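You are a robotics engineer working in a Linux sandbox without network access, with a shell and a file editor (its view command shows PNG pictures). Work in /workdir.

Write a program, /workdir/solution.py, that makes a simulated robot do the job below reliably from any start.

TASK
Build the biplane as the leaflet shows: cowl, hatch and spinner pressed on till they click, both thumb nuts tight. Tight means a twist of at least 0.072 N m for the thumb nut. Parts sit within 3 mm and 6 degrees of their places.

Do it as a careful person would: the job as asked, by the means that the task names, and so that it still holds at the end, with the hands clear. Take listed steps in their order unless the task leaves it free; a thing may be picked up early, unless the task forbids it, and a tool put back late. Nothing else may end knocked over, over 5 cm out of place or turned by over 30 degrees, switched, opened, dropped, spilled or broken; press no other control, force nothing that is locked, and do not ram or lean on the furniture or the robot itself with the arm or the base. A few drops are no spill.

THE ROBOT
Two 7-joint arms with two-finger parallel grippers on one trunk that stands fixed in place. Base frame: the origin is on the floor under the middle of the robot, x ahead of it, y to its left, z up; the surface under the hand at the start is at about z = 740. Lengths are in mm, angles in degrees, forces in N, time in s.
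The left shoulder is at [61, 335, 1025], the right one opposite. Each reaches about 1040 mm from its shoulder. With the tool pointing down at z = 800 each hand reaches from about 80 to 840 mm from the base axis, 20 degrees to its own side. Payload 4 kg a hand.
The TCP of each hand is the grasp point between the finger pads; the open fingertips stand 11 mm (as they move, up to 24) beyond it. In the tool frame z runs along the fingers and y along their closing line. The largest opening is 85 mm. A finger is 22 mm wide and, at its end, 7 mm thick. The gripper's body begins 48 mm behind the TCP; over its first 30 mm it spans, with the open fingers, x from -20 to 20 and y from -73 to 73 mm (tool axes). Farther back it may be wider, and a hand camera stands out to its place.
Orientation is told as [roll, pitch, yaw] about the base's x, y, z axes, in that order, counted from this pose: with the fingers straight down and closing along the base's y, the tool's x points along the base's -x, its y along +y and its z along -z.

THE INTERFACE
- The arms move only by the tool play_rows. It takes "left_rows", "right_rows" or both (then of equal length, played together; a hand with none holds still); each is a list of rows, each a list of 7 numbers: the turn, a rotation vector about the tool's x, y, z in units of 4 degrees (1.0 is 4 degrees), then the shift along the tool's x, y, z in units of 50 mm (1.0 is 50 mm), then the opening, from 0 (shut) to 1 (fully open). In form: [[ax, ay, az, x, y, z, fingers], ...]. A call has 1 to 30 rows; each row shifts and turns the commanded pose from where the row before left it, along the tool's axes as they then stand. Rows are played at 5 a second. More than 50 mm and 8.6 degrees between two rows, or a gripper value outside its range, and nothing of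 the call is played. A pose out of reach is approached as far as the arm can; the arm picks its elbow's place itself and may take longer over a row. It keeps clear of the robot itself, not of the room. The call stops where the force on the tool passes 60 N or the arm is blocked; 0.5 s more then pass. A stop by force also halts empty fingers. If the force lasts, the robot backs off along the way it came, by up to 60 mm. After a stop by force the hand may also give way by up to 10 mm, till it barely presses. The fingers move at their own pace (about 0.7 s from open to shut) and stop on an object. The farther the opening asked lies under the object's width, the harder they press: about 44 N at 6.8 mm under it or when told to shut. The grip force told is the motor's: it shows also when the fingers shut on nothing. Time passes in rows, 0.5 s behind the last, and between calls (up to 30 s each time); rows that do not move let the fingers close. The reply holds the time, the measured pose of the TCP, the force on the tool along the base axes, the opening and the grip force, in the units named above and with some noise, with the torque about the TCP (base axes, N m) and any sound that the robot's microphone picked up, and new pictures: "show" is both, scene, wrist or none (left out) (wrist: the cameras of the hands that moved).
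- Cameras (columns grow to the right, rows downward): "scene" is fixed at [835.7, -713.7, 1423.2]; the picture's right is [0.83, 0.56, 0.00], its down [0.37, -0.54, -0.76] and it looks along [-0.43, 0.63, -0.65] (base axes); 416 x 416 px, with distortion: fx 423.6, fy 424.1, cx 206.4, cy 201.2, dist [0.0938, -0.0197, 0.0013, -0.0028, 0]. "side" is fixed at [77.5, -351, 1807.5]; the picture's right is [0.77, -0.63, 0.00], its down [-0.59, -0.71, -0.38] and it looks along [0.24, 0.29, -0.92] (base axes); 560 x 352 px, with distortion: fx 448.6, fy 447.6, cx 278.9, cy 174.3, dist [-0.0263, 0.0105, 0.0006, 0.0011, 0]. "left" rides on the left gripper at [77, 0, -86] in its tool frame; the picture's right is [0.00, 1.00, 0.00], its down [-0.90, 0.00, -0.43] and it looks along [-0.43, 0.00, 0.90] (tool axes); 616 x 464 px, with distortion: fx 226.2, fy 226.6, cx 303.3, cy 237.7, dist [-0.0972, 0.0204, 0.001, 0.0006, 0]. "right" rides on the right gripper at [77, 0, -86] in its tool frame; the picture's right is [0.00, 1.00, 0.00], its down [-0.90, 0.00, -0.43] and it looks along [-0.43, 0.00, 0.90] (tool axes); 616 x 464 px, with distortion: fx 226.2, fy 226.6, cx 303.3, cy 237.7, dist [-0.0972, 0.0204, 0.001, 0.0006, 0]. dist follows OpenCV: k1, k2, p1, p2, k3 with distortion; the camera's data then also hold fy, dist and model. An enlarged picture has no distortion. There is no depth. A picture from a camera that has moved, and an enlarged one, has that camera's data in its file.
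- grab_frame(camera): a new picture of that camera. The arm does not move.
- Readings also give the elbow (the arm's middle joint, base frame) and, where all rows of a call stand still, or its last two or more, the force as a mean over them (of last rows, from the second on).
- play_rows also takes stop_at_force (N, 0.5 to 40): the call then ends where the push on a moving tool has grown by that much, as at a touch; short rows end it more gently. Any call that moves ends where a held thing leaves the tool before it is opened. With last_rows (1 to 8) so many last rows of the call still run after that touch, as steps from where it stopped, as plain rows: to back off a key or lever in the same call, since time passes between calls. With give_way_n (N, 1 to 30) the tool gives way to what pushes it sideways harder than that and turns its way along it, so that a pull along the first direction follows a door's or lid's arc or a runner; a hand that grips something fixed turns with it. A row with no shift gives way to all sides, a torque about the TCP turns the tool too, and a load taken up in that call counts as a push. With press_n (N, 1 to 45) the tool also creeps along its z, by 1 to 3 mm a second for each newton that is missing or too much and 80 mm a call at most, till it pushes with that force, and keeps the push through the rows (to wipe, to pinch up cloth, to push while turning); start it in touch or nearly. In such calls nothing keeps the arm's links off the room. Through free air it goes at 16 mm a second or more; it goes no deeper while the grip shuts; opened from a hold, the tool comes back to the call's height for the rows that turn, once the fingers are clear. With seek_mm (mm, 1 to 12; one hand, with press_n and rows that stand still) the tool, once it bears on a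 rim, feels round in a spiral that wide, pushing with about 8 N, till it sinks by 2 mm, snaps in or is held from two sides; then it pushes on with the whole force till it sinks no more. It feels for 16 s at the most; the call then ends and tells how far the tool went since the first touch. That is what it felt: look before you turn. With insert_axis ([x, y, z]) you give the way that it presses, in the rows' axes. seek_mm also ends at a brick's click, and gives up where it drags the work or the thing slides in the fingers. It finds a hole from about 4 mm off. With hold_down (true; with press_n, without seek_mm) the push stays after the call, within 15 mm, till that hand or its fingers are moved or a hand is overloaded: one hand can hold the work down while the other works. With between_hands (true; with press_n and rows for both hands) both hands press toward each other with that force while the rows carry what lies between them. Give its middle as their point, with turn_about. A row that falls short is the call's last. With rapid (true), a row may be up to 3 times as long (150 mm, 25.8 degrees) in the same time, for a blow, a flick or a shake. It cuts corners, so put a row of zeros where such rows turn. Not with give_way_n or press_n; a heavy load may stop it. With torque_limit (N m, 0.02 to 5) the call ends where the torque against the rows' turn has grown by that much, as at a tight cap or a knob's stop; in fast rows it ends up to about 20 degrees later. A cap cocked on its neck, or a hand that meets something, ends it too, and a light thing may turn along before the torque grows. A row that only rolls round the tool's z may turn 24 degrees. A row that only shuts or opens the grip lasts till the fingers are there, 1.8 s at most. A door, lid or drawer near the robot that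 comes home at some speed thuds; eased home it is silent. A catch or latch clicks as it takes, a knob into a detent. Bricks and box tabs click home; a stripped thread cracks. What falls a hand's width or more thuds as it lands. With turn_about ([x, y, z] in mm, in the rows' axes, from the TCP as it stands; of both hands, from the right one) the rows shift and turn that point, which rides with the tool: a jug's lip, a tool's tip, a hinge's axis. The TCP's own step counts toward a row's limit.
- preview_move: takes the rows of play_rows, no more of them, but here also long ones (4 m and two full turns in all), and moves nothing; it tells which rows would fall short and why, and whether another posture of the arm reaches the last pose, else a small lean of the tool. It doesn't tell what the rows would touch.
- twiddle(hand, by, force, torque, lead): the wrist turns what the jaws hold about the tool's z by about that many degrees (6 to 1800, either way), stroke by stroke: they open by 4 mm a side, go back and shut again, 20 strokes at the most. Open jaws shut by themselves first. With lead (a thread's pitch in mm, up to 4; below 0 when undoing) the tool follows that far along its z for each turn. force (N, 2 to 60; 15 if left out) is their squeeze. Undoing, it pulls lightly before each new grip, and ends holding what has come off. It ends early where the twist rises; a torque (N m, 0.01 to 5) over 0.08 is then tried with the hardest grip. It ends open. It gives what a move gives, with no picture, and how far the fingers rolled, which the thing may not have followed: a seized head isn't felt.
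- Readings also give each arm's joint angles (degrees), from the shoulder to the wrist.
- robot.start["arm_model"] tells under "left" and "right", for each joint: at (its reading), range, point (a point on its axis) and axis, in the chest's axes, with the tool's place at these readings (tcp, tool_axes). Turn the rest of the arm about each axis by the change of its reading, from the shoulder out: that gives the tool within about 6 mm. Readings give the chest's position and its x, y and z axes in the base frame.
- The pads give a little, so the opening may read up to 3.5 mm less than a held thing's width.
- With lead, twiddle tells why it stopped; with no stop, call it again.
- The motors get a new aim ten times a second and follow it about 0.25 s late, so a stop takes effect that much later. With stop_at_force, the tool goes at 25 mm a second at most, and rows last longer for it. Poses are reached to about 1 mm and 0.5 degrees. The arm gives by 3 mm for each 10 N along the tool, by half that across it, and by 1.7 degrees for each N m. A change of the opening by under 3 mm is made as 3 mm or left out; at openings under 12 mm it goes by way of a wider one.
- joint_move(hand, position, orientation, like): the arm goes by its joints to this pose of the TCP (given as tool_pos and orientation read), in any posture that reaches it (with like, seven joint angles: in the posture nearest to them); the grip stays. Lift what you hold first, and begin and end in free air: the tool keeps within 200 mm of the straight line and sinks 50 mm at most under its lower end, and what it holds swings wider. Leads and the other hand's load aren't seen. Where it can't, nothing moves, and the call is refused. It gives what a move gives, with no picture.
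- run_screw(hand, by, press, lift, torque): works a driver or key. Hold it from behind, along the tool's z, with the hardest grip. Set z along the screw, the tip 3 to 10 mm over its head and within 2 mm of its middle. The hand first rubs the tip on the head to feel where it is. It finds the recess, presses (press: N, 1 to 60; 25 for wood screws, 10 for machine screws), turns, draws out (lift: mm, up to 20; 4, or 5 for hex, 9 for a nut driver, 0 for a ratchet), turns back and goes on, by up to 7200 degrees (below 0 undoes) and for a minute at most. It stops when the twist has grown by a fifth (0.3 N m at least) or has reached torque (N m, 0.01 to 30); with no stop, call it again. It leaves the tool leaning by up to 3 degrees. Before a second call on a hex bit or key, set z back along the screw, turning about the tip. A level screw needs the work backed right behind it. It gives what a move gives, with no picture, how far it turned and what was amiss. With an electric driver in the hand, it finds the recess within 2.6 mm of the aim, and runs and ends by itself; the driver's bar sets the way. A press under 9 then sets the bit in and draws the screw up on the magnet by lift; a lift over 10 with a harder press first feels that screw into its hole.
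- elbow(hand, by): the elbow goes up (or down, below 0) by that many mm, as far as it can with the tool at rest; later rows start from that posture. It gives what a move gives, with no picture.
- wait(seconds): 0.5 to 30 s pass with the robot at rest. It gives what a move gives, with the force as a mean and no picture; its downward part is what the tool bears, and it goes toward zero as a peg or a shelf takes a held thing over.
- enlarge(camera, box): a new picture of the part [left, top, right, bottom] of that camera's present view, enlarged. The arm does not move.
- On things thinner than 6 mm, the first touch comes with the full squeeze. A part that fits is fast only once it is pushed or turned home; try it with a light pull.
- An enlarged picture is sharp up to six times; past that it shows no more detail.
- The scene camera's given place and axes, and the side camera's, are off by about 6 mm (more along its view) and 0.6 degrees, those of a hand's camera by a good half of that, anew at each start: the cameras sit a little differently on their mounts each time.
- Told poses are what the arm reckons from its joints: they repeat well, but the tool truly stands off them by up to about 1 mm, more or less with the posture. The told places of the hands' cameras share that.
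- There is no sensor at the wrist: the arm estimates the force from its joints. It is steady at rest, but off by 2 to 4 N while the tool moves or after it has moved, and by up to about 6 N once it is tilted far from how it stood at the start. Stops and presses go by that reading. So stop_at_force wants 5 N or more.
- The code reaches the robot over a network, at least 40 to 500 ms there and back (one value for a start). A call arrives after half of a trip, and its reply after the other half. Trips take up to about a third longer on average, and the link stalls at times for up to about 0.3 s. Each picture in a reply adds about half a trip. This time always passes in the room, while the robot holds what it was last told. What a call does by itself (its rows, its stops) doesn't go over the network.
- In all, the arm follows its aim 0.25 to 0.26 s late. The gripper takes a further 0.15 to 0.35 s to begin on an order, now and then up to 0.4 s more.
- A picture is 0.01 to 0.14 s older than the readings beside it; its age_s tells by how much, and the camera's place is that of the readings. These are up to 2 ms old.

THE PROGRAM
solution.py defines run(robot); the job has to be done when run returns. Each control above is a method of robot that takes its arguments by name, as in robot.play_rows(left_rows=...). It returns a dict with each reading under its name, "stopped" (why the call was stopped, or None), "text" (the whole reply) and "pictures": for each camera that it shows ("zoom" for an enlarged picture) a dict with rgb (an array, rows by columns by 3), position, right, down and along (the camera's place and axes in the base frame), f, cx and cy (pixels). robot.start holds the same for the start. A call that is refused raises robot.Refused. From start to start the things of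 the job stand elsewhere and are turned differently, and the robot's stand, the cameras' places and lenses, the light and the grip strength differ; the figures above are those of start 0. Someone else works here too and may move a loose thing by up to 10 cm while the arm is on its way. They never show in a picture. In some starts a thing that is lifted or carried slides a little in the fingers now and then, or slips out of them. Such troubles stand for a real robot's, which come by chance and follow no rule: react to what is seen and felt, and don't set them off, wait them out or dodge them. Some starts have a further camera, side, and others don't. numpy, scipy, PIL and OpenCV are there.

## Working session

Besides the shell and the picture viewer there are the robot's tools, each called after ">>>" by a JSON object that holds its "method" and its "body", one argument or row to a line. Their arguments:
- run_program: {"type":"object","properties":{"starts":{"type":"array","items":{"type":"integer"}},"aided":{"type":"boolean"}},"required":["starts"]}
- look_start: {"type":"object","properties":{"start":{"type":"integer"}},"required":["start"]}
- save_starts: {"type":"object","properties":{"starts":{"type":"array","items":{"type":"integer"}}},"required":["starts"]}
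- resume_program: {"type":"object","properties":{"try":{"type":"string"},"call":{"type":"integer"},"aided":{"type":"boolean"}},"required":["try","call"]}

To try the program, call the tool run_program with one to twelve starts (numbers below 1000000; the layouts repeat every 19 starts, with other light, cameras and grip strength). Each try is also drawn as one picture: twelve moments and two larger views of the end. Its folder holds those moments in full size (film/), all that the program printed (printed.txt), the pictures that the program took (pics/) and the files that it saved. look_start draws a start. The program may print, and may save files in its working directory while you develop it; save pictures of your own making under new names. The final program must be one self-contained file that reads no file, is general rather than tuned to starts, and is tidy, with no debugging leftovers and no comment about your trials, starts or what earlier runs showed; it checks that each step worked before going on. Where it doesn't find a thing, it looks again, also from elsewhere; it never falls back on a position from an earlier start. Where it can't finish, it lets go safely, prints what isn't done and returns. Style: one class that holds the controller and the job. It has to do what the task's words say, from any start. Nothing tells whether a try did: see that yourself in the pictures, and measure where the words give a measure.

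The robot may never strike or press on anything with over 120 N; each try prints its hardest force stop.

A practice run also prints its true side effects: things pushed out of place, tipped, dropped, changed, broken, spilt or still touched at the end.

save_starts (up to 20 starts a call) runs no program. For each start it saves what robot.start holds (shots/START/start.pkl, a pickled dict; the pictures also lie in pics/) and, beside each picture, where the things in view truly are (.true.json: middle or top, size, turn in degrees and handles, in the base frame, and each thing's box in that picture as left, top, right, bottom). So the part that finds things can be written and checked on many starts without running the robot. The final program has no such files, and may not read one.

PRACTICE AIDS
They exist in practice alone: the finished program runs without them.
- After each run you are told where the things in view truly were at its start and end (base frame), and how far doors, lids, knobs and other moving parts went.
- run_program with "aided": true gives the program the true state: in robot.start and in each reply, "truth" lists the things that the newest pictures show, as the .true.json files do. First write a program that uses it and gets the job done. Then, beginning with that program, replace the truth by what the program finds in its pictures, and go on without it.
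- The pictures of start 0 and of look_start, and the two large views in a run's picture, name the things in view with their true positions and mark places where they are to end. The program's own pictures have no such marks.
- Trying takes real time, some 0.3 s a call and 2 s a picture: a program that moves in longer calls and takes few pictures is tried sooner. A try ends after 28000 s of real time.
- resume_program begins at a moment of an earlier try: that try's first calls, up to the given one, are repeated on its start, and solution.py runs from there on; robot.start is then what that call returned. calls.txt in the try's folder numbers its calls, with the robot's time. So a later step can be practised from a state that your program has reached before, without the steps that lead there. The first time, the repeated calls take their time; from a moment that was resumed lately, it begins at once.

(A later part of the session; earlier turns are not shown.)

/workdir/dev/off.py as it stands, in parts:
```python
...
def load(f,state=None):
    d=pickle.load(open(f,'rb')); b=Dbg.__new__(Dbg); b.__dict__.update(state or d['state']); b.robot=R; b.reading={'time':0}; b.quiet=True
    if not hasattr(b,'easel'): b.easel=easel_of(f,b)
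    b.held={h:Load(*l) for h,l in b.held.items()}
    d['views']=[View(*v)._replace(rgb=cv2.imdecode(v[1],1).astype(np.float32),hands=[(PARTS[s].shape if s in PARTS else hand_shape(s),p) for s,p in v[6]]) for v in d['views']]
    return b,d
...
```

```bash
cd /workdir; cat src/d_search.py
```

```text
    # ------------------------------------------------------------------- finding parts that lie loose

    def ground(self, points):
        """The height of the mat or the table under points."""
        return self.board[2, 3] + TABLE_Z * (beyond_mat(apply(inv(self.board), points)) > 0)

    def landing(self, start, way):
        """The point on a falling line that is just over the first thing it meets."""
        for height in range(136, 0, -8):
            point = start + np.multiply(way, min(0, self.board[2, 3] + height - start[2]) / way[2])
            if clearance([point - (0, 0, 8)], self.scene(), 1) < 0:
                break
        return point

    def nearer_hands(self, point, name=None):
        """The hands, the one on a point's side first; for a part that goes far to one side, the one on that."""
        seat = middle_at(name, PARTS[name].seat)[1] if name else 0
        side = seat if abs(seat) > 50 else point[1] - self.board[1, 3] / 2
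        return sorted(HANDS, key=lambda hand: -HANDS[hand] * side)

    def rays(self, view, pixels):
        """The directions of pixels in their camera's frame, one unit deep."""
        fx, fy, cx, cy, distortion = view.lens
        matrix = np.array([[fx, 0, cx], [0, fy, cy], [0, 0, 1]])
        flat = cv2.undistortPoints(np.array(pixels, float).reshape(-1, 1, 2), matrix, distortion)[:, 0]
        return np.c_[flat, np.ones(len(flat))]

    def tints(self, view):
        """For each pixel the nearest of the TINTS, or "bare" for the table and the board with its lettering
        and its wooden rim.  The mat and the table are the measure of the light."""
        logs = np.log(cv2.GaussianBlur(view.rgb, (0, 0), 0.6) + 4)
        colours, size = logs[..., ::2] - logs[..., 1:2], logs.shape[1::-1]
        rows, columns = np.mgrid[2:size[1]:4, 2:size[0]:4]
        eye = inv(self.board) @ self.eye(view)
        rays = self.rays(view, np.dstack([columns, rows])).reshape(*rows.shape, 3) @ eye[:3, :3].T
        on_mat, on_table = (cv2.resize(eye[:3, 3] + rays * (z - eye[2, 3]) / np.minimum(rays[..., 2:], -0.1), size)
                            for z in (0, TABLE_Z))
        outside = beyond_mat(on_mat)
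        free = (outside < 25) & (self.silhouettes(view, self.scene() + view.hands, 2) == 0)
        free |= not free.any()
        cast = np.median((colours - np.where(outside[..., None] < 0, TINTS["mat"], TINTS["table"]))[free], axis=0)
        tints = np.array(list(TINTS))[norm(colours[:, :, None] - cast - list(TINTS.values()), axis=3).argmin(axis=2)]
        pale = logs[..., 1] > np.median(logs[free, 1]) - 0.15
        lettering = (np.abs(on_mat[..., :2] - (-134, 318)) < (12, 84)).all(axis=2) & pale
        rim = (outside > -3) & (beyond_mat(on_table) < 3)
        return np.where((tints == "mat") & (outside < 14) | (tints == "table") & (outside > -8)
                        | (tints == "wood") & (rim | lettering) | (tints == "grey") & lettering, "bare", tints)

    def evidence(self, view, name):
        """For each pixel how much it speaks for a part or, below 0, against it."""
        tints, (sought, _, further) = self.tints(view), PARTS[name].shape.tints.partition("|")
        free = self.silhouettes(view, view.hands, 2) == 0
        top = cv2.morphologyEx(((tints == "bare") & free).astype(np.uint8), cv2.MORPH_OPEN, np.ones((9, 9), np.uint8))
        if top.any():
            cv2.fillConvexPoly(top, cv2.convexHull(cv2.findNonZero(top)), 1)
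        weights = np.where((tints == "bare") & ("mat" not in sought), -1, -0.4)
        for tint in (sought + further).split():
            known = self.silhouettes(view, [thing for thing in self.scene() if tint in thing[0].tints.split()], 1.5)
            weights = np.where(tints == tint, (1 - known) * top * (1 if tint in sought else 0.4), weights)
        return (weights * free).astype(np.float32)

    def candidates(self, view, name):
        """The places that a picture from high above suggests for a part, the likeliest first."""
        eye, found, mask = self.eye(view), [], (self.evidence(view, name) == 1).astype(np.uint8)
        for operation in (cv2.MORPH_OPEN, cv2.MORPH_CLOSE):
            mask = cv2.morphologyEx(mask, operation, cv2.getStructuringElement(cv2.MORPH_ELLIPSE, (3, 3)))
        for outline in cv2.findContours(mask, cv2.RETR_EXTERNAL, cv2.CHAIN_APPROX_NONE)[0]:
            centre, radius = cv2.minEnclosingCircle(outline)
            rays = self.rays(view, [centre, np.add(centre, (radius, 0)), np.add(centre, (0, radius))]) @ eye[:3, :3].T
            if radius < 2 or rays[:, 2].max() > -0.2:
                continue
            spot = self.landing(eye[:3, 3], rays[0])
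            points = rays * (spot - eye[:3, 3])[2] / rays[:, 2:]
            size = 2 * norm(points[1:] - points[0], axis=1).min() / size_of(name)
            outside = max(beyond_mat(apply(inv(self.board), spot)), 0)
            if 0.35 < size < 1.6 and outside < 160:
                found.append((abs(np.log(size)) + outside / 100, spot))
        return [spot for _, spot in sorted(found, key=lambda entry: entry[0])]

    def matches(self, sights, name, turns, spot, reach):
        """For each of these turns the pose within reach of a spot in which a part's silhouettes cover most of
        the evidence in the (view, evidence) sights.  Gives the merits and the poses, best first."""
        size, half = size_of(name), 32
        bodies = [body - middle_of(name) for body in PARTS[name].shape.bodies]
        corners, breaks = np.concatenate(bodies), np.cumsum([len(body) for body in bodies])[:-1]
        steps, height = np.linspace(-reach, reach, 29), spot[2] - self.ground(spot)
        heights = np.linspace(max(0, height - 45), height + 25 + size / 3, 28)
        places = np.stack(np.meshgrid(spot[0] + steps, spot[1] + steps, heights), axis=-1).reshape(-1, 3)
        slack, heights = heights[1] - heights[0], places[:, 2].copy()
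        places[:, 2] += self.ground(places)
        windows, found, astray = [], [], 150 * (norm(places - spot, axis=1) / size) ** 2
        for view, evidence in sights:
            centre, scale = self.project(view, spot), 48 * norm(spot - view.camera[:3, 3]) / size / view.lens[0]
            cells = np.rint((self.project(view, places) - centre) * scale).astype(int)
            margin = min(np.abs(cells).max(), 70)
            warp = np.c_[np.eye(2) * scale, half + margin - centre * scale]
            window = cv2.warpAffine(cv2.GaussianBlur(evidence, (0, 0), 0.5 / scale), warp, (2 * (half + margin) + 1,) * 2)
            windows.append((view, centre, scale, window, np.clip(cells + margin, 0, 2 * margin) @ (1, 2 * margin + 1)))
        for turn in turns:
            points = corners @ turn.T
            afloat = heights + points[:, 2].min()
            merit = -np.maximum(afloat, -30 * (afloat + slack)) - astray
            for view, centre, scale, window, cells in windows:
                outline = np.zeros((4 * half + 2,) * 2, np.float32)
                pixels = (self.project(view, spot + points) - centre) * scale + half + 0.25
                for body in np.split(np.rint(pixels * 32).astype(np.int32), breaks):
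                    cv2.fillConvexPoly(outline, cv2.convexHull(body), 1, shift=4)
                outline = cv2.resize(outline, None, fx=0.5, fy=0.5, interpolation=cv2.INTER_AREA)
                merit += cv2.matchTemplate(window, outline, cv2.TM_CCORR).ravel()[cells]
            pose = frame(*places[merit.argmax()])
            pose[:3, :3] = turn
            found.append((merit.max(), pose @ frame(*-middle_of(name))))
        return [pose for _, pose in sorted(found, key=lambda entry: -entry[0])]

    @staticmethod
    def distinct(name, poses, count):
        """The first few poses that are turned differently."""
        chosen = []
        for pose in poses[:400]:
            if len(chosen) < count and all(turn_between(name, pose, known) > 20 for known in chosen):
                chosen.append(pose)
        return chosen

    def homes(self, name):
        """The poses of a part on its stand, where the propeller can turn, and on the plane."""
        part = PARTS[name]
        rolls = () if part.stand is None else range(-45, 46, 9) if name == "propeller" else (0,)
        return [self.board @ part.stand @ frame(roll=roll) for roll in rolls] + [self.plane @ part.seat]

    def homes_at(self, name, spot):
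        return [pose for pose in self.homes(name) if norm(spot - middle_at(name, pose)) < 25]

    def recognise(self, sights, name, spot):
        """The best fit of a part near a spot: in one of its homes, at rest on the mat or the table, or leaning."""
        views, size = [view for view, _ in sights], size_of(name)
        play = np.clip(size / 25, 1.2, 3)

        def judge(pose, *spreads):
            """The fit to all pictures, scored in each by itself: they may disagree by a millimetre."""
            middle = frame(*middle_at(name, pose))
            for spread in spreads:
                pose = self.fit(views, name, pose, spread, middle).pose
            apart = [self.fit([view], name, pose, (0.6, 0.6, 0.3, 0.3, 0.3, 0.6), middle) for view in views]
            return Fit(pose, np.mean([fit.score for fit in apart]), np.mean([fit.support for fit in apart]))

        def best():
            return max(fits, key=lambda fit: fit.support, default=Fit(None))

        def possible(fit):
            points = apply(fit.pose, surface_points(PARTS[name].shape))
            return clearance(points, self.scene() + [(GROUND, raised(self.board, 1.5))], 0) > -4

        def leaning(guesses):
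            free = filter(possible, (judge(guess, (play, play, play, 6, 6, 6), (1, 1, 1, 3, 3, 3)) for guess in guesses))
            return [Fit(fit.pose, fit.score - 0.04, fit.support * 0.92) for fit in free]

        fits = [judge(pose, (6, 6, 1, 2, 1, 4), (2, 2, 1, 2, 1, 2)) for pose in self.homes_at(name, spot)]
        sights = [sight for sight in sights if self.shows(*sight, spot, size)]
        if best().score > 0.9 or not sights:
            return best()
        yaws = np.array([frame(yaw=yaw)[:3, :3] for yaw in range(0, 360, 6)])
        resting = [yaws @ posture[:3, :3] for posture in postures(name)]
        for reach in (size / 2 + 15, size / 2):
            spot = middle_at(name, self.matches(sights, name, np.concatenate(resting)[::2], spot, reach)[0])
        for turns in resting:
            for guess in self.distinct(name, self.matches(sights, name, turns, spot, size / 4), 4):
                afloat = self.corners(name, guess)[:, 2].min() - self.ground(middle_at(name, guess))
                fits += filter(possible, [judge(raised(guess, -afloat), (play, play, 0.5, 0.6, 0.6, 5))])
        for turns in resting + [Rotation.random(120, 0).as_matrix()] if best().score < 0.8 else ():
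            for count, spread in ((14, 22), (30, 7), (30, 3)):
                jolts = np.random.default_rng(0).normal(0, spread, (count, len(turns), 3))
                turns = Rotation.from_rotvec(jolts.reshape(-1, 3), True).as_matrix() @ np.tile(turns, (count, 1, 1))
                guesses = self.distinct(name, self.matches(sights, name, turns, spot, size / 3), 5)
                turns = np.array(guesses)[:, :3, :3]
            fits += leaning(guesses)
        if is_flat(name) and best().score > 0.5:
            middle = frame(*middle_of(name))
            flips = (np.diag(signs) for signs in ((1, 1, 1, 1), (1, -1, -1, 1), (-1, 1, -1, 1), (-1, -1, 1, 1)))
            fits += leaning([best().pose @ middle @ flip @ inv(middle) for flip in flips])
        if name == "upper wing":
            fits = [fit for fit in fits if self.lettered(views, fit.pose) == (fit.pose[2, 2] > 0)]
        return best()

    def lettered(self, views, pose):
        """Whether the upper wing shows its lettering, by which alone its top differs from its underside."""
        shares = [0.0]
        for view in views:
            rgb, seen = self.plan_view(view, pose @ frame(z=4), np.arange(-6, 17), np.r_[-90:-35, 35:90])
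            redness = np.log((rgb[seen, 0] + 4) / (rgb[seen, 1] + 4))
            shares += [np.ptp(np.percentile(redness, (30, 90)))] if seen.any() else []
        return max(shares) > 0.06

    def shows(self, view, evidence, spot, size):
        """Whether there is evidence enough near a spot for a part of this size."""
        per_mm = view.lens[0] / norm(spot - view.camera[:3, 3])
        rows, columns = np.nonzero(cv2.blur(evidence, (3, 3)) > 0.5)
        near = norm(np.c_[columns, rows] - self.project(view, spot), axis=1) < (size / 2 + 15) * per_mm
        return near.sum() > (0.12 * size * per_mm) ** 2

    def look_round(self, spot, size):
        """Pictures of a spot from one side after another."""
        used = []
        for hand, turn in product(self.nearer_hands(spot), (0, 90, 180, 45, 135, -45, 225, -90)):
            yaw = self.bearing(hand, frame(*spot)) + HANDS[hand] * (turn + 20)
            tool = self.viewpoint(hand, spot, max(305, 1.2 * size), yaw, 0, 26)
            blind = hidden(spot[None] + (0, 0, 4), self.planned_view(hand, tool).camera[:3, 3], self.scene()[:2])
            if (all(abs(wrap(yaw - each)) > 60 for each in used) and not blind[0]
                    and clearance(apply(tool, hand_points(FULL_OPENING)), self.scene()) >= 20):
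                self.park(self.other(hand))
                self.opening[hand] = FULL_OPENING
                if self.travel(hand, tool):
                    self.wait()
                    used.append(yaw)
                    yield self.look(hand, [spot], 0.4 * size + 16)

    def examine(self, name, spot):
        """Looks at a spot till two sides show something like a part there, and takes note of it if it is one."""
        sights, size = [], size_of(name)
        for count, view in enumerate(self.look_round(spot, size), 1):
            sight = view, self.evidence(view, name)
            if self.homes_at(name, spot) or self.shows(*sight, spot, size):
                sights.append(sight)
            if len(sights) == 2 or count == 2 + 2 * len(sights):
                break
        fit = self.recognise(sights, name, spot) if sights else Fit(None)
        if fit.score >= GOOD_FIT + 0.05:
            self.poses[name] = settled(name, fit.pose)
        return name in self.poses

    def lose(self, name):
        self.lost[name] = middle_at(name, self.poses.pop(name))

    def missing(self):
        return [name for name in PARTS if name not in self.poses]

    def search(self, wanted):
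        """Unless a part's place is known: looks where it was, and over the board, till those of all parts are."""
        for name in self.missing():
            if name in self.lost:
                self.examine(name, self.lost.pop(name))
        if wanted in self.poses:
            return True
        tried = []
        lookouts = (30, 210, 0), (20, 230, 180), (30, 60, 60), (30, 330, 270)
        for (x, y, yaw), hand in product(lookouts, ("right", "left")):
            if not self.missing():
                break
            side = HANDS[hand]
            self.park(self.other(hand))
            self.opening[hand] = FULL_OPENING
            if not self.travel(hand, self.viewpoint(hand, apply(self.board, (x, side * y, 0)), 400, side * yaw)):
                continue
            self.wait()
            view = self.look(hand)
            self.find_easel(view)
            for name in self.missing():
                for spot in self.candidates(view, name)[:3]:
                    if sum(name == each and norm(spot - place) < 15 for each, place in tried) < 2:
                        if self.examine(name, spot):
                            break
                        tried.append((name, spot))
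        spots = {tuple(middle_at(wanted, pose).round()) for pose in self.homes(wanted)}
        return wanted in self.poses or any(self.examine(wanted, np.array(spot)) for spot in spots)
```

```bash
cd /workdir; cat dev/ed.py dev/debug.py dev/all.py dev/drop.py dev/show.sh dev/part.sh; sed -n 1420,1450p runs/040_start160/printed.txt | cut -c1-220
```

```text
def sub(f,a,b):
    s=open(f).read(); assert s.count(a)==1,(f,a,s.count(a)); open(f,'w').write(s.replace(a,b))
def between(f,a,b,new):
    s=open(f).read(); i=s.index(a); j=s.index(b,i) if b else len(s); open(f,'w').write(s[:i]+new+s[j:])
A,B,C,D,E,F=['/workdir/src/'+n for n in ('a_geom.py','b_motion.py','c_vision.py','d_search.py','e_handle.py','f_job.py')]


import pickle, time, os, traceback
def light(things): return [(next((k for k in PARTS if PARTS[k].shape is s),None) or round(2*s.bodies[0][:,1].min()),p) for s,p in things]
class Dbg(BiplaneBuilder):
    ntrouble=0; maxtrouble=10; nfit=0; save=True; quiet=False; tr=None
    def log(self,*a):
        with open('log.txt','a') as f: print(f"[{self.reading['time']:.0f}s c{self.robot.n}]",*[np.round(x,2).tolist() if isinstance(x,np.ndarray) else round(float(x),2) if isinstance(x,float) else x for x in a],file=f)
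    def rel(self,pose):
        return to_step(inv(self.board)@pose).round(1)
    def play(self,hand,rows,goal,**o):
        if not o and not self.nopath and self.board is not None and len(rows)>2 and any(abs(v)>1e-6 for v in rows[0][:6]): self.check_path(hand,rows)
        ok=super().play(hand,rows,goal,**o)
        if not ok and not o: self.log('!! NOT ARRIVED',hand,to_step(inv(goal)@self.tool(hand)),self.reading['stopped'])
        return ok
    def check_path(self,hand,rows):
        t=self.aim[hand]; o=self.other(hand); worst=(9,); pts=hand_points(round(max(self.opening[hand],self.width(hand))))
        busy=[(hand_shape(round(self.width(o)),None),self.tool(o))]
        for i,r in enumerate(rows):
            t=t@from_step(np.r_[np.array(r[3:6])*50,np.array(r[:3])*4])
            if t[2,3]<self.board[2,3]+230: worst=min(worst,(clearance(apply(t,pts),self.scene(),3),i,'hand'))
            worst=min(worst,(clearance(apply(t,pts[::5]),busy,15)-10,i,'other hand'))
            if hand in self.held and 2<i<len(rows)-3 and t[2,3]<self.board[2,3]+230: worst=min(worst,(clearance(apply(t@self.held[hand][1],surface_points(PARTS[self.held[hand][0]].shape)),self.scene(),3),i,'load'))
        if worst[0]<0.0: self.log('!! PATH',hand,*worst,'of',len(rows))
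    def fit(self,views,what,guess,spread,pivot=None):
        r=super().fit(views,what,guess,spread,pivot); pv=guess if pivot is None else pivot
        if self.quiet: return r
        Dbg.nfit+=1
        self.log(f'fit{Dbg.nfit}',what,f'{r.score:.2f} doubt {r.doubt:.2f}','d',to_step(inv(pv)@r.pose@inv(guess)@pv).round(1))
        if self.save: self.draw(views,what,r.pose,f'f{Dbg.nfit:03d}_{what.replace(" ","")}',dict(guess=guess,spread=spread,pivot=pivot))
        return r
    def overlay(self,v,what,pose):
        im=np.ascontiguousarray((255*(np.clip(v.rgb,0,255)/255)**.8).astype(np.uint8)[:,:,::-1])
        if pose is None: return im
        P,D=self.edge_points(v,shape_of(what),pose,self.in_the_way(v,what),7)
        if len(P):
            off,h=self.nearest_edges(self.edge_profiles(v,P,D,pose,pose,2)[0])
            for (a,b),o,m in zip(self.project(v,apply(pose,P)),off,h): cv2.circle(im,(int(a*16),int(b*16)),16,(255,255,0) if abs(o)<1.2 and m>7 else (255,0,255),-1,cv2.LINE_AA,4)
        return im
    def draw(self,views,what,pose,name,extra={}):
        for k,v in enumerate(views): cv2.imwrite(f'{name}_{k}.jpg',self.overlay(v,what,pose))
        pickle.dump(dict(views=[tuple(v._replace(rgb=cv2.imencode('.jpg',np.clip(v.rgb+.5,0,255).astype(np.uint8),[cv2.IMWRITE_JPEG_QUALITY,98,cv2.IMWRITE_JPEG_SAMPLING_FACTOR,cv2.IMWRITE_JPEG_SAMPLING_FACTOR_444])[1],hands=light(v.hands))) for v in views],what=what,pose=pose,state=self.state(),**extra),open(name+'.pkl','wb'))
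    KEEP='easel aim opening told_mount mount_error board plane poses held mounted clicked lost fast'.split()
    def state(self):
        d={k:getattr(self,k) for k in self.KEEP if hasattr(self,k)}; d['held']={h:tuple(l) for h,l in self.held.items()}; return d
    def checkpoint(self,tag):
        pickle.dump(dict(self.state(),arm_model=self.robot.start['arm_model']),open(f'state_{self.robot.n}.pkl','wb')); self.log('CHECKPOINT',tag,'call',self.robot.n,f'real {time.time()-self.t0:.0f} cpu {time.process_time():.0f}')
    t0=time.time()
    def calibrate(self,hand):
        r=super().calibrate(hand); self.log('mount',hand,r,to_step(self.mount_error[hand]),'board',to_step(self.board)); return r
    def candidates(self,view,name):
        r=super().candidates(view,name)
        if not self.quiet:
            Dbg.nfit+=1; self.log(f'cand{Dbg.nfit}',name,[apply(inv(self.board),s)[:2].round().tolist() for s in r])
            if view is not getattr(self,'lastview',None): self.draw([view],name,None,f'f{Dbg.nfit:03d}_search')
            self.lastview=view
        return r
    def recognise(self,sights,name,spot):
        q=self.quiet; self.quiet=True; t=time.process_time(); views=[s[0] for s in sights]
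        try: r=super().recognise(sights,name,spot)
        finally: self.quiet=q
        if not q:
            Dbg.nfit+=1; self.log(f'rec{Dbg.nfit}',name,f'{r.score:.2f}',*([] if r.pose is None else [self.rel(r.pose),'awk',round(awkwardness(name,r.pose))]),f'{time.process_time()-t:.1f}s')
            self.draw(views,name,r.pose,f'f{Dbg.nfit:03d}_R{name.replace(" ","")}',dict(spot=spot))
        return r
    def nudge(self,name):
        self.log('NUDGE',name); self.nopath=True; r=super().nudge(name); self.nopath=False; self.log('nudged',r); return r
    def straighten(self,name):
        self.log('STRAIGHTEN',name); return super().straighten(name)
    def grip_in_place(self,name):
        self.log('GRIP IN PLACE',name,np.array(self.misplacement(name,self.poses[name]))); return super().grip_in_place(name)
    def park(self,hand,unwind=False):
        if unwind or self.wound_up(hand): self.log('UNWIND',hand,unwind,self.reading[hand+'_joint angles'])
        return super().park(hand,unwind)
    def hand_over(self,giver,plan):
        self.log('HAND OVER',giver,to_step(plan.grip.tool@frame(z=fingertip(plan.grip.width))@inv(DOWN)).round()); super().hand_over(giver,plan); self.log('handed over')
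    def way_out(self,hand):
        r=super().way_out(hand)
        if r.any(): self.log('way out',r.round())
        return r
    def lay_down(self,hand):
        n=self.held[hand].name; self.log('LAY DOWN',n); self.laying=True
        try: super().lay_down(hand)
        finally: self.laying=False
    laying=False
    def choose(self,name,plans,*a):
        t=time.process_time(); r=super().choose(name,plans,*a)
        if r: self.log('PLAN',name,r[0],'grip',to_step(r[1].grip.tool@frame(z=fingertip(r[1].grip.width))@inv(DOWN)).round(),'gap',r[1].gap,'from',self.rel(r[1].pose),'lean',round(angle_between((r[1].pose@r[1].grip.tool)[:3,2],DOWNWARD)),'to',None if r[1].target is None else self.rel(r[1].target),f'{time.process_time()-t:.1f}s')
        else: self.log('NO PLAN',name,f'{time.process_time()-t:.1f}s')
        return r
    def push(self,hand,goal):
        f0=self.force(hand); r=super().push(hand,goal); self.log('push','free' if r else 'stopped','left',(goal[:3,3]-self.tool(hand)[:3,3]).round(1),'dF',(self.force(hand)-f0).round(),'w',self.width(hand)); return r
    def wiggle(self,hand,way,r):
        t=self.tool(hand); f=self.force(hand); self.nopath=True; super().wiggle(hand,way,r); self.nopath=False; self.log('wiggle',r,(self.tool(hand)-t)[:3,3].round(1),(self.force(hand)-f).round())
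    nopath=False
    def watch(self,hand,*a):
        r=super().watch(hand,*a); self.log('watch',r,self.rel(self.aim[hand])[:3].round(),self.reading[hand+'_orientation']); return r
    def press(self,hand,goal,way,limit):
        self.trace=[]; self.tr=(hand,goal,way,self.force(hand)); super().press(hand,goal,way,limit); self.log('press',self.clicked,' '.join(self.trace)); self.tr=None
    def move(self,*a,**k):
        r=super().move(*a,**k)
        if self.tr: h,g,w,f=self.tr; self.trace.append(f"{(self.tool(h)-g)[:3,3]@w:.1f}/{(f-self.force(h))@w:.0f}")
        return r
    def set_fingers(self,hand,w):
        super().set_fingers(hand,w); self.log('fingers',hand,float(w),'->',self.width(hand),self.reading[hand+'_gripper_force'])
    def feed(self,hand,goal):
        self.log('feed clearance',clearance(apply(goal,hand_points(round(self.held[hand].width))),self.scene(),9)); return super().feed(hand,goal)
    def find_plane(self):
        super().find_plane(); self.log('PLANE',self.rel(self.plane),self.in_chocks(self.plane))
    def release(self,hand,*a):
        n,p,_=self.held[hand]; self.log('RELEASE',n,*(('at',self.rel(self.tool(hand)@p),'awk',round(awkwardness(n,self.tool(hand)@p))) if self.laying else ('rel seat',to_step(inv(self.plane@PARTS[n].seat)@self.tool(hand)@p).round(1)))); return super().release(hand,*a)
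    def attempt(self,name):
        try: return super().attempt(name)
        except Exception as e:
            self.log('!! TROUBLE',name,repr(e)[:300]); self.tr=None
            if not isinstance(e,RuntimeError): self.log(traceback.format_exc())
            self.ntrouble+=1
            if self.ntrouble>self.maxtrouble: raise KeyError('too many troubles')
            raise
    def mount(self,name):
        self.checkpoint('before '+name); self.log('==== MOUNT',name); r=super().mount(name)
        if name in self.poses: self.log('==== DONE',name,r,'rel seat',to_step(inv(self.plane@PARTS[name].seat)@self.poses[name]).round(1))
        return r
class Counter:
    def __init__(s,r,n=0): s._r=r; s.n=n; s.start=dict(r.start); s.Refused=r.Refused; s.lasttext=''
    def __getattr__(s,k):
        f=getattr(s._r,k)
        def g(**a):
            s.n+=1; r=f(**a); s.lasttext=r['text']
            extra={a_:str(b)[:110].split('; the commanded')[0] for a_,b in r.items() if k!='enlarge' and not any(a_.startswith(p) for p in('stopped in','stops so','left_','right_','chest','time','text','pictures','truth','left joints','right joints','left hand would','right hand would')) and b}
            if 'as much as was asked' in extra.get('stopped',''): del extra['stopped']
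            if extra and k!='preview_move':
                with open('log.txt','a') as fh: print(f'   c{s.n} {k}',extra,*([r[a['hand']+x] for x in('_tool_pos','_orientation')] if k=='twiddle' else []),file=fh)
            return r
        return g
def make(robot,state=None):
    if not state:
        pickle.dump(robot.start['pictures'],open('wide.pkl','wb')); return Dbg(Counter(robot))
    st=pickle.load(open(state,'rb')); c=Counter(robot,int(state.split('_')[-1][:-4])); c.start['arm_model']=st.pop('arm_model')
    c.start['pictures']=pickle.load(open(os.path.dirname(state)+'/wide.pkl','rb')); pickle.dump(c.start['pictures'],open('wide.pkl','wb'))
    b=Dbg(c); st['held']={h:Load(*l) for h,l in st['held'].items()}; b.__dict__.update(st); return b
def run(robot):
    print(os.getcwd())
    b=make(robot)
    try: b.build()
    finally: b.checkpoint('end')
class Drop(Dbg):
    todrop={}; armed=None
    def insert(self,hand,plan):
        n=self.held[hand].name
        if n in self.todrop: self.armed=self.todrop.pop(n)
        try: return super().insert(hand,plan)
        finally: self.armed=None
    def play(self,hand,rows,goal,**o):
        if self.armed is not None and hand in self.held and len(rows)>5:
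            k=min(int(self.armed*len(rows)),len(rows)-2,20); self.armed=None; w=min(1,(self.held[hand].width+12)/85)
            rows=[list(r) for r in rows[:k+3]]
            for r in rows[k:]: r[6]=w
            self.note(self.robot.play_rows(**{hand+'_rows':rows+[[0]*6+[w]]*3}))
            self.log('DROPPED',self.held[hand].name,'row',k,'at',self.rel(self.tool(hand))[:3].round())
            self.note(self.robot.play_rows(**{hand+'_rows':[[0]*7]*5})); self.aim[hand]=self.tool(hand)
            name,held,_=self.held.pop(hand); self.lost[name]=self.landing(middle_at(name,self.tool(hand)@held),DOWNWARD)
            raise RuntimeError(f'the {name} was dropped for a test')
        return super().play(hand,rows,goal,**o)
def run(robot):
    s=int(os.getcwd().split('start')[-1]); rng=np.random.default_rng(s)
    pickle.dump(robot.start['pictures'],open('wide.pkl','wb')); b=Drop(Counter(robot))
    b.todrop={n:rng.uniform(0.05,0.9) for n in PARTS if rng.random()<0.25}; b.maxtrouble=5
    try:
        b.prepare()
        for n in PARTS:
            if PARTS[n].onto in PARTS and PARTS[n].onto not in b.mounted: continue
            b.ntrouble=0
            try: ok=b.mount(n)
            except KeyError: ok=False
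            if not ok: print('FAILED',n); b.log('FAILED',n); b.persist(b.recover)
        b.persist(b.clear_hands)
        print('left:',[n for n in PARTS if n not in b.mounted])
    finally: b.checkpoint('end')
#!/bin/bash
# usage: dev/show.sh [run] [grep pattern]  log of a run (default newest), compacted
cd /workdir; r=${1:-$(ls -d runs/* | tail -1)}; [ -d "$r" ] || r=$(ls -d runs/$1*|head -1); echo $r; sed 's/-0\.0\b/0/g; s/\b0\.0\b/0/g; s/\([0-9]\)\.0\b/\1/g; s/, /,/g' $r/log.txt | grep -E "${2:-.}"
#!/bin/bash
# usage: dev/part.sh RUN_startS "part" [exclude pattern]
cd /workdir; dev/show.sh runs/$1 | awk -v p="==== MOUNT $2" 'index($0,"==== MOUNT"){on=index($0,p)} on' | grep -vE "${3:-NOTHING}" | sed 's/^\[[0-9]*s /[/' | cut -c1-${W:-150}
```

```bash
cd /workdir; sed -n 1405,1445p runs/040_start160/log.txt | cut -c1-200; cat runs/040_start160/printed.txt | tail -30 | cut -c1-200
```

```text
[5895s c3094] fit996 upper wing 0.59 doubt 0.16 d [1.0, 4.2, 0.1, 0.1, 0.0, 0.3]
[5895s c3094] fit997 upper wing 0.54 doubt 0.38 d [1.8, -0.3, 0.3, 0.0, 0.0, 0.8]
[5895s c3094] fit998 upper wing 0.46 doubt 0.14 d [2.3, 4.2, 0.1, -0.0, -0.0, 1.6]
[5895s c3094] fit999 upper wing 0.70 doubt 0.28 d [2.6, 5.7, 0.2, -0.4, 0.1, 1.5]
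[5895s c3094] fit1000 upper wing 0.50 doubt 0.13 d [-0.4, -1.0, 0.2, -0.1, -0.0, 0.1]
[5895s c3094] fit1001 right nut 0.58 doubt 0.12 d [0.1, -0.2, -1.1, 0.0, -0.0, 0.0]
[5895s c3094] fit1002 right nut 0.59 doubt 0.13 d [0.1, -0.2, -1.2, 0.0, -0.1, 0.0]
[5895s c3094] fit1003 right nut 0.60 doubt 0.12 d [0.0, -0.1, 0.1, 0.0, -0.0, 0.0]
[5895s c3094] fit1004 right nut 0.63 doubt 0.13 d [0.1, -0.2, -1.1, 0.0, -0.0, -0.0]
[5895s c3094] fit1005 right nut 0.62 doubt 0.12 d [0.0, -0.1, -0.0, 0.0, -0.0, -0.0]
[5895s c3094] fit1006 right nut 0.61 doubt 0.14 d [-0.0, -0.1, -1.2, 0.0, -0.0, -0.0]
[5895s c3094] fit1007 right nut 0.58 doubt 0.13 d [0.0, -0.1, 0.1, 0.0, -0.0, -0.0]
[5895s c3094] fit1008 right nut 0.63 doubt 0.13 d [0.2, -0.2, -1.2, 0.0, -0.0, 0.0]
[5895s c3094] fit1009 right nut 0.64 doubt 0.12 d [0.1, -0.2, 0.0, 0.0, -0.0, 0.0]
[5895s c3094] fit1010 right nut 0.61 doubt 0.13 d [-0.1, -0.1, -1.0, 0.0, -0.0, -0.0]
[5895s c3094] fit1011 right nut 0.63 doubt 0.13 d [-0.1, 0.0, -0.1, 0.0, -0.0, -0.0]
[5895s c3094] fit1012 right nut 0.83 doubt 0.85 d [0.3, -0.7, 0.1, 0.0, -0.0, 0.0]
[5898s c3095] feed clearance 2.21
[5909s c3102] push stopped left [-0.3, -0.3, -7.7] dF [3.0, 1.0, -0.0] w 17.2
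[5914s c3103] wiggle 1.6 [0.4, -0.4, -0.3] [-3.0, -1.0, 5.0]
[5918s c3105] push stopped left [-0.7, 0.1, -7.5] dF [1.0, -0.0, -5.0] w 17.2
[5923s c3111] fit1013 upper wing 0.16 doubt 1.18 d [-0.2, -0.0, -0.0, -0.0, -0.0, -0.2]
[5923s c3111] fit1014 upper wing 0.24 doubt 0.55 d [0.1, -1.5, 0.2, 0.0, -0.0, -0.1]
[5923s c3111] fit1015 upper wing 0.25 doubt 0.57 d [1.9, 1.7, -0.0, -0.0, -0.0, -3.2]
[5923s c3111] fit1016 upper wing 0.27 doubt 0.55 d [2.1, -1.8, 0.1, -0.1, -0.0, 2.6]
[5923s c3111] !! TROUBLE right nut RuntimeError('the upper wing is not to be seen in its place')
[5928s c3113] LAY DOWN right nut
   c3115 play_rows {'stopped': 'stopped in row 10 (right hand): the force on the tool passed its limit at 67 N (the readings are from after th'}
[5933s c3116] LAY DOWN right nut
   c3118 play_rows {'stopped': 'stopped in row 5 (right hand): the force on the tool passed its limit at 65 N (the readings are from after the'}
[5936s c3119] LAY DOWN right nut
   c3121 play_rows {'stopped': 'stopped in row 5 (right hand): the force on the tool passed its limit at 92 N (the readings are from after the'}
[5940s c3122] LAY DOWN right nut
   c3124 play_rows {'stopped': 'stopped in row 6 (right hand): the force on the tool passed its limit at 76 N (the readings are from after the'}
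[5944s c3125] LAY DOWN right nut
   c3127 play_rows {'stopped': 'stopped in row 5 (right hand): the force on the tool passed its limit at 66 N (the readings are from after the'}
[5948s c3128] LAY DOWN right nut
   c3130 play_rows {'stopped': 'stopped in row 5 (right hand): the force on the tool passed its limit at 64 N (the readings are from after the'}
[5952s c3131] LAY DOWN right nut
   c3133 play_rows {'stopped': 'stopped in row 5 (right hand): the force on the tool passed its limit at 65 N (the readings are from after the'}
[5956s c3134] LAY DOWN right nut
right wing: the right wing does not go home
right wing: the right wing does not go home
FAILED right wing
left strut: the left strut is not where it was
left strut: the hands cannot meet to turn the left strut over
The left strut is not to be found.
FAILED left strut
upper wing: the upper wing was dropped for a test
upper wing: the upper wing does not go home
left nut: the left nut was dropped for a test
right nut: the right nut was dropped for a test
right nut: the upper wing is not to be seen in its place
right nut: the right arm was stopped in row 10 (right hand): the force on the tool passed its limit at 67 N (the readings are from after the stop); the commanded pose is now the measured one
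right nut: the right arm was stopped in row 5 (right hand): the force on the tool passed its limit at 65 N (the readings are from after the stop); the commanded pose is now the measured one
right nut: the right arm was stopped in row 5 (right hand): the force on the tool passed its limit at 92 N (the readings are from after the stop); the commanded pose is now the measured one
right nut: the right arm was stopped in row 6 (right hand): the force on the tool passed its limit at 76 N (the readings are from after the stop); the commanded pose is now the measured one
right nut: the right arm was stopped in row 5 (right hand): the force on the tool passed its limit at 66 N (the readings are from after the stop); the commanded pose is now the measured one
right nut: the right arm was stopped in row 5 (right hand): the force on the tool passed its limit at 64 N (the readings are from after the stop); the commanded pose is now the measured one
right nut: the right arm was stopped in row 5 (right hand): the force on the tool passed its limit at 65 N (the readings are from after the stop); the commanded pose is now the measured one
right nut: the right arm was stopped in row 5 (right hand): the force on the tool passed its limit at 66 N (the readings are from after the stop); the commanded pose is now the measured one
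right nut: the right arm was stopped in row 6 (right hand): the force on the tool passed its limit at 78 N (the readings are from after the stop); the commanded pose is now the measured one
right nut: the right arm was stopped in row 5 (right hand): the force on the tool passed its limit at 79 N (the readings are from after the stop); the commanded pose is now the measured one
FAILED right nut
recover: the right arm was stopped in row 5 (right hand): the force on the tool passed its limit at 63 N (the readings are from after the stop); the commanded pose is now the measured one
recover: the right arm was stopped in row 5 (right hand): the force on the tool passed its limit at 60 N (the readings are from after the stop); the commanded pose is now the measured one
recover: the right arm was stopped in row 6 (right hand): the force on the tool passed its limit at 66 N (the readings are from after the stop); the commanded pose is now the measured one
clear_hands: the right arm was stopped in row 5 (right hand): the force on the tool passed its limit at 76 N (the readings are from after the stop); the commanded pose is now the measured one
clear_hands: the right arm was stopped in row 5 (right hand): the force on the tool passed its limit at 60 N (the readings are from after the stop); the commanded pose is now the measured one
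clear_hands: the right arm was stopped in row 5 (right hand): the force on the tool passed its limit at 60 N (the readings are from after the stop); the commanded pose is now the measured one
left: ['tailplane', 'fin', 'right wing', 'left strut', 'right strut', 'right nut']
```

```bash
cd /workdir; grep -E "^(3112|3113|3114|3115|3116|3117|3118)\b" runs/040_start160/calls.txt | cut -c1-400; ls runs/040_start160/ | grep -v '^f[0-9]' | head -40; ls runs/040_start160/film
```

```text
3112 5924.4 s preview_move
3113 5927.6 s play_rows
3114 5928.4 s preview_move
3115 5931.2 s play_rows
3116 5932.6 s wait
3117 5933.3 s preview_move
3118 5935.1 s play_rows
calls.txt
film
film.png
log.txt
pics
printed.txt
solution.py
state_1577.pkl
state_183.pkl
state_216.pkl
state_2217.pkl
state_2530.pkl
state_254.pkl
state_2819.pkl
state_291.pkl
state_3161.pkl
state_323.pkl
state_356.pkl
state_404.pkl
state_48.pkl
state_791.pkl
state_848.pkl
wide.pkl
00_0s.png
01_105s.png
02_288s.png
03_547s.png
04_937s.png
05_1427s.png
06_2170s.png
07_2812s.png
08_3457s.png
09_4039s.png
10_4967s.png
11_5991s.png
```

View /workdir/runs/040_start160/film/11_5991s.png

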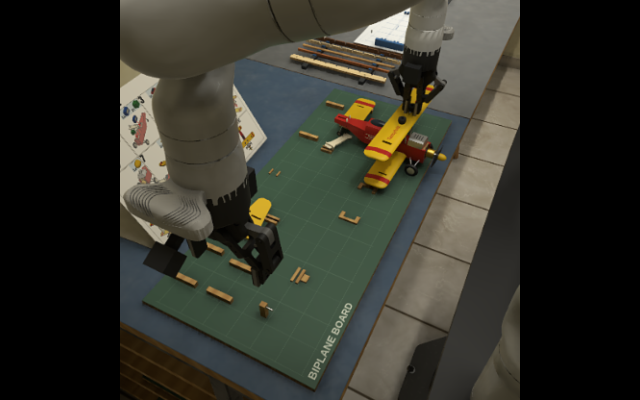

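```bash
cd /workdir; python3 -c "
import pickle,numpy as np
d=pickle.load(open('runs/040_start160/state_3161.pkl','rb'))
np.set_printoptions(precision=1,suppress=True)
print(d['aim']); print(d['board']); print(d['held'])
"; cat src/c_vision.py | sed -n 1,60p
```

```text
{'left': array([[  -0. ,    1. ,    0. ,  440. ],
       [   1. ,    0. ,   -0. ,  457.4],
       [  -0. ,    0. ,   -1. , 1031.9],
       [   0. ,    0. ,    0. ,    1. ]]), 'right': array([[  -0. ,   -1. ,   -0. ,  398.8],
       [  -1. ,    0. ,   -0. , -183. ],
       [   0. ,    0. ,   -1. ,  896.4],
       [   0. ,    0. ,    0. ,    1. ]])}
[[  1.   -0.    0.  480.1]
 [  0.    1.    0.   34.9]
 [  0.    0.    1.  751.9]
 [  0.    0.    0.    1. ]]
{'right': ('right nut', array([[ 1. ,  0. ,  0. ,  0.6],
       [ 0. , -1. ,  0. , -1.1],
       [ 0. , -0. , -1. , 26.8],
       [ 0. ,  0. ,  0. ,  1. ]]), 17.2)}
    # ------------------------------------------------------------------------------- seeing

    @staticmethod
    def camera_pose(picture):
        left, _, right = np.linalg.svd(np.c_[picture["right"], picture["down"], picture["along"]])
        pose = frame(*picture["position"])
        pose[:3, :3] = left @ right
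        return pose

    def view(self, hand, picture):
        lens = (picture["f"], picture.get("fy", picture["f"]), picture["cx"], picture["cy"],
                np.array(picture.get("dist", np.zeros(5)), float))
        rgb = cv2.GaussianBlur(picture["rgb"].astype(np.float32), (0, 0), 0.7)
        camera = self.camera_pose(picture)
        hands = [(hand_shape(round(self.width(each))), self.tool(each)) for each in HANDS]
        hands += [(PARTS[name].shape, self.tool(each) @ pose) for each, (name, pose, _) in self.held.items()]
        return View(hand, rgb, camera, lens, camera @ inv(self.told_mount[hand]), self.width(hand), hands)

    def planned_view(self, hand, tool):
        """What a picture from this pose of the tool would be like, but for what it shows."""
        return self.view(hand, self.wide[hand])._replace(camera=tool @ self.told_mount[hand], tool=tool)

    def eye(self, view):
        return view.camera @ self.mount_error[view.hand]

    def project(self, view, points):
        fx, fy, cx, cy, (k1, k2, p1, p2, k3) = view.lens
        local = apply(inv(self.eye(view)), points)
        x, y = (local[..., i] / np.maximum(local[..., 2], 1) for i in (0, 1))
        r2 = np.minimum(x * x + y * y, 4)
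        gain = 1 + r2 * (k1 + r2 * (k2 + r2 * k3))
        return np.stack([fx * (x * gain + 2 * p1 * x * y + p2 * (r2 + 2 * x * x)) + cx,
                         fy * (y * gain + 2 * p2 * x * y + p1 * (r2 + 2 * y * y)) + cy], axis=-1)

    def look(self, hand, points=None, margin=10.0):
        """A picture from a hand's camera, enlarged to hold these points with a margin round them."""
        if points is not None:
            planned = self.planned_view(hand, self.tool(hand))
            around = np.asarray(points)[:, None] + box(*(-margin, margin) * 3)
            size = np.array(planned.rgb.shape[1::-1])
            pixels = np.clip(self.project(planned, around.reshape(-1, 3)), 0, size)
            per_mm = planned.lens[0] / norm(points - planned.camera[:3, 3], axis=1).min()
            share = max((np.ptp(pixels, axis=0) / size).max(), 1 / 6, per_mm / 3.5)     # the models are no finer
            if share < 0.8:
                corner = (pixels.min(axis=0) + pixels.max(axis=0) - size * share) / 2
                corner = np.clip(corner, 0, size * (1 - share))
                limits = [int(v) for v in np.r_[corner, corner + size * share]]
                return self.view(hand, self.robot.enlarge(camera=hand, box=limits)["pictures"]["zoom"])
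        return self.view(hand, self.robot.grab_frame(camera=hand)["pictures"][hand])

    def viewpoint(self, hand, target, distance, yaw, tilt=0.0, inward=8.0):
        """The tool's pose from which its camera sees target, inward degrees off the fingers' direction."""
        pose = frame(yaw=yaw, pitch=-tilt) @ DOWN
        sight = apply(frame(pitch=-inward), (0, 0, distance))
        pose[:3, 3] = target - apply(pose, self.told_mount[hand][:3, 3] + sight)
        return pose

    def scene(self, without=None):
        """The (shape, pose) of everything that is known to stand on the table, but for one part."""
        things = [(FUSELAGE, self.plane), (STANDS, self.board), (EASEL, self.easel)]
```

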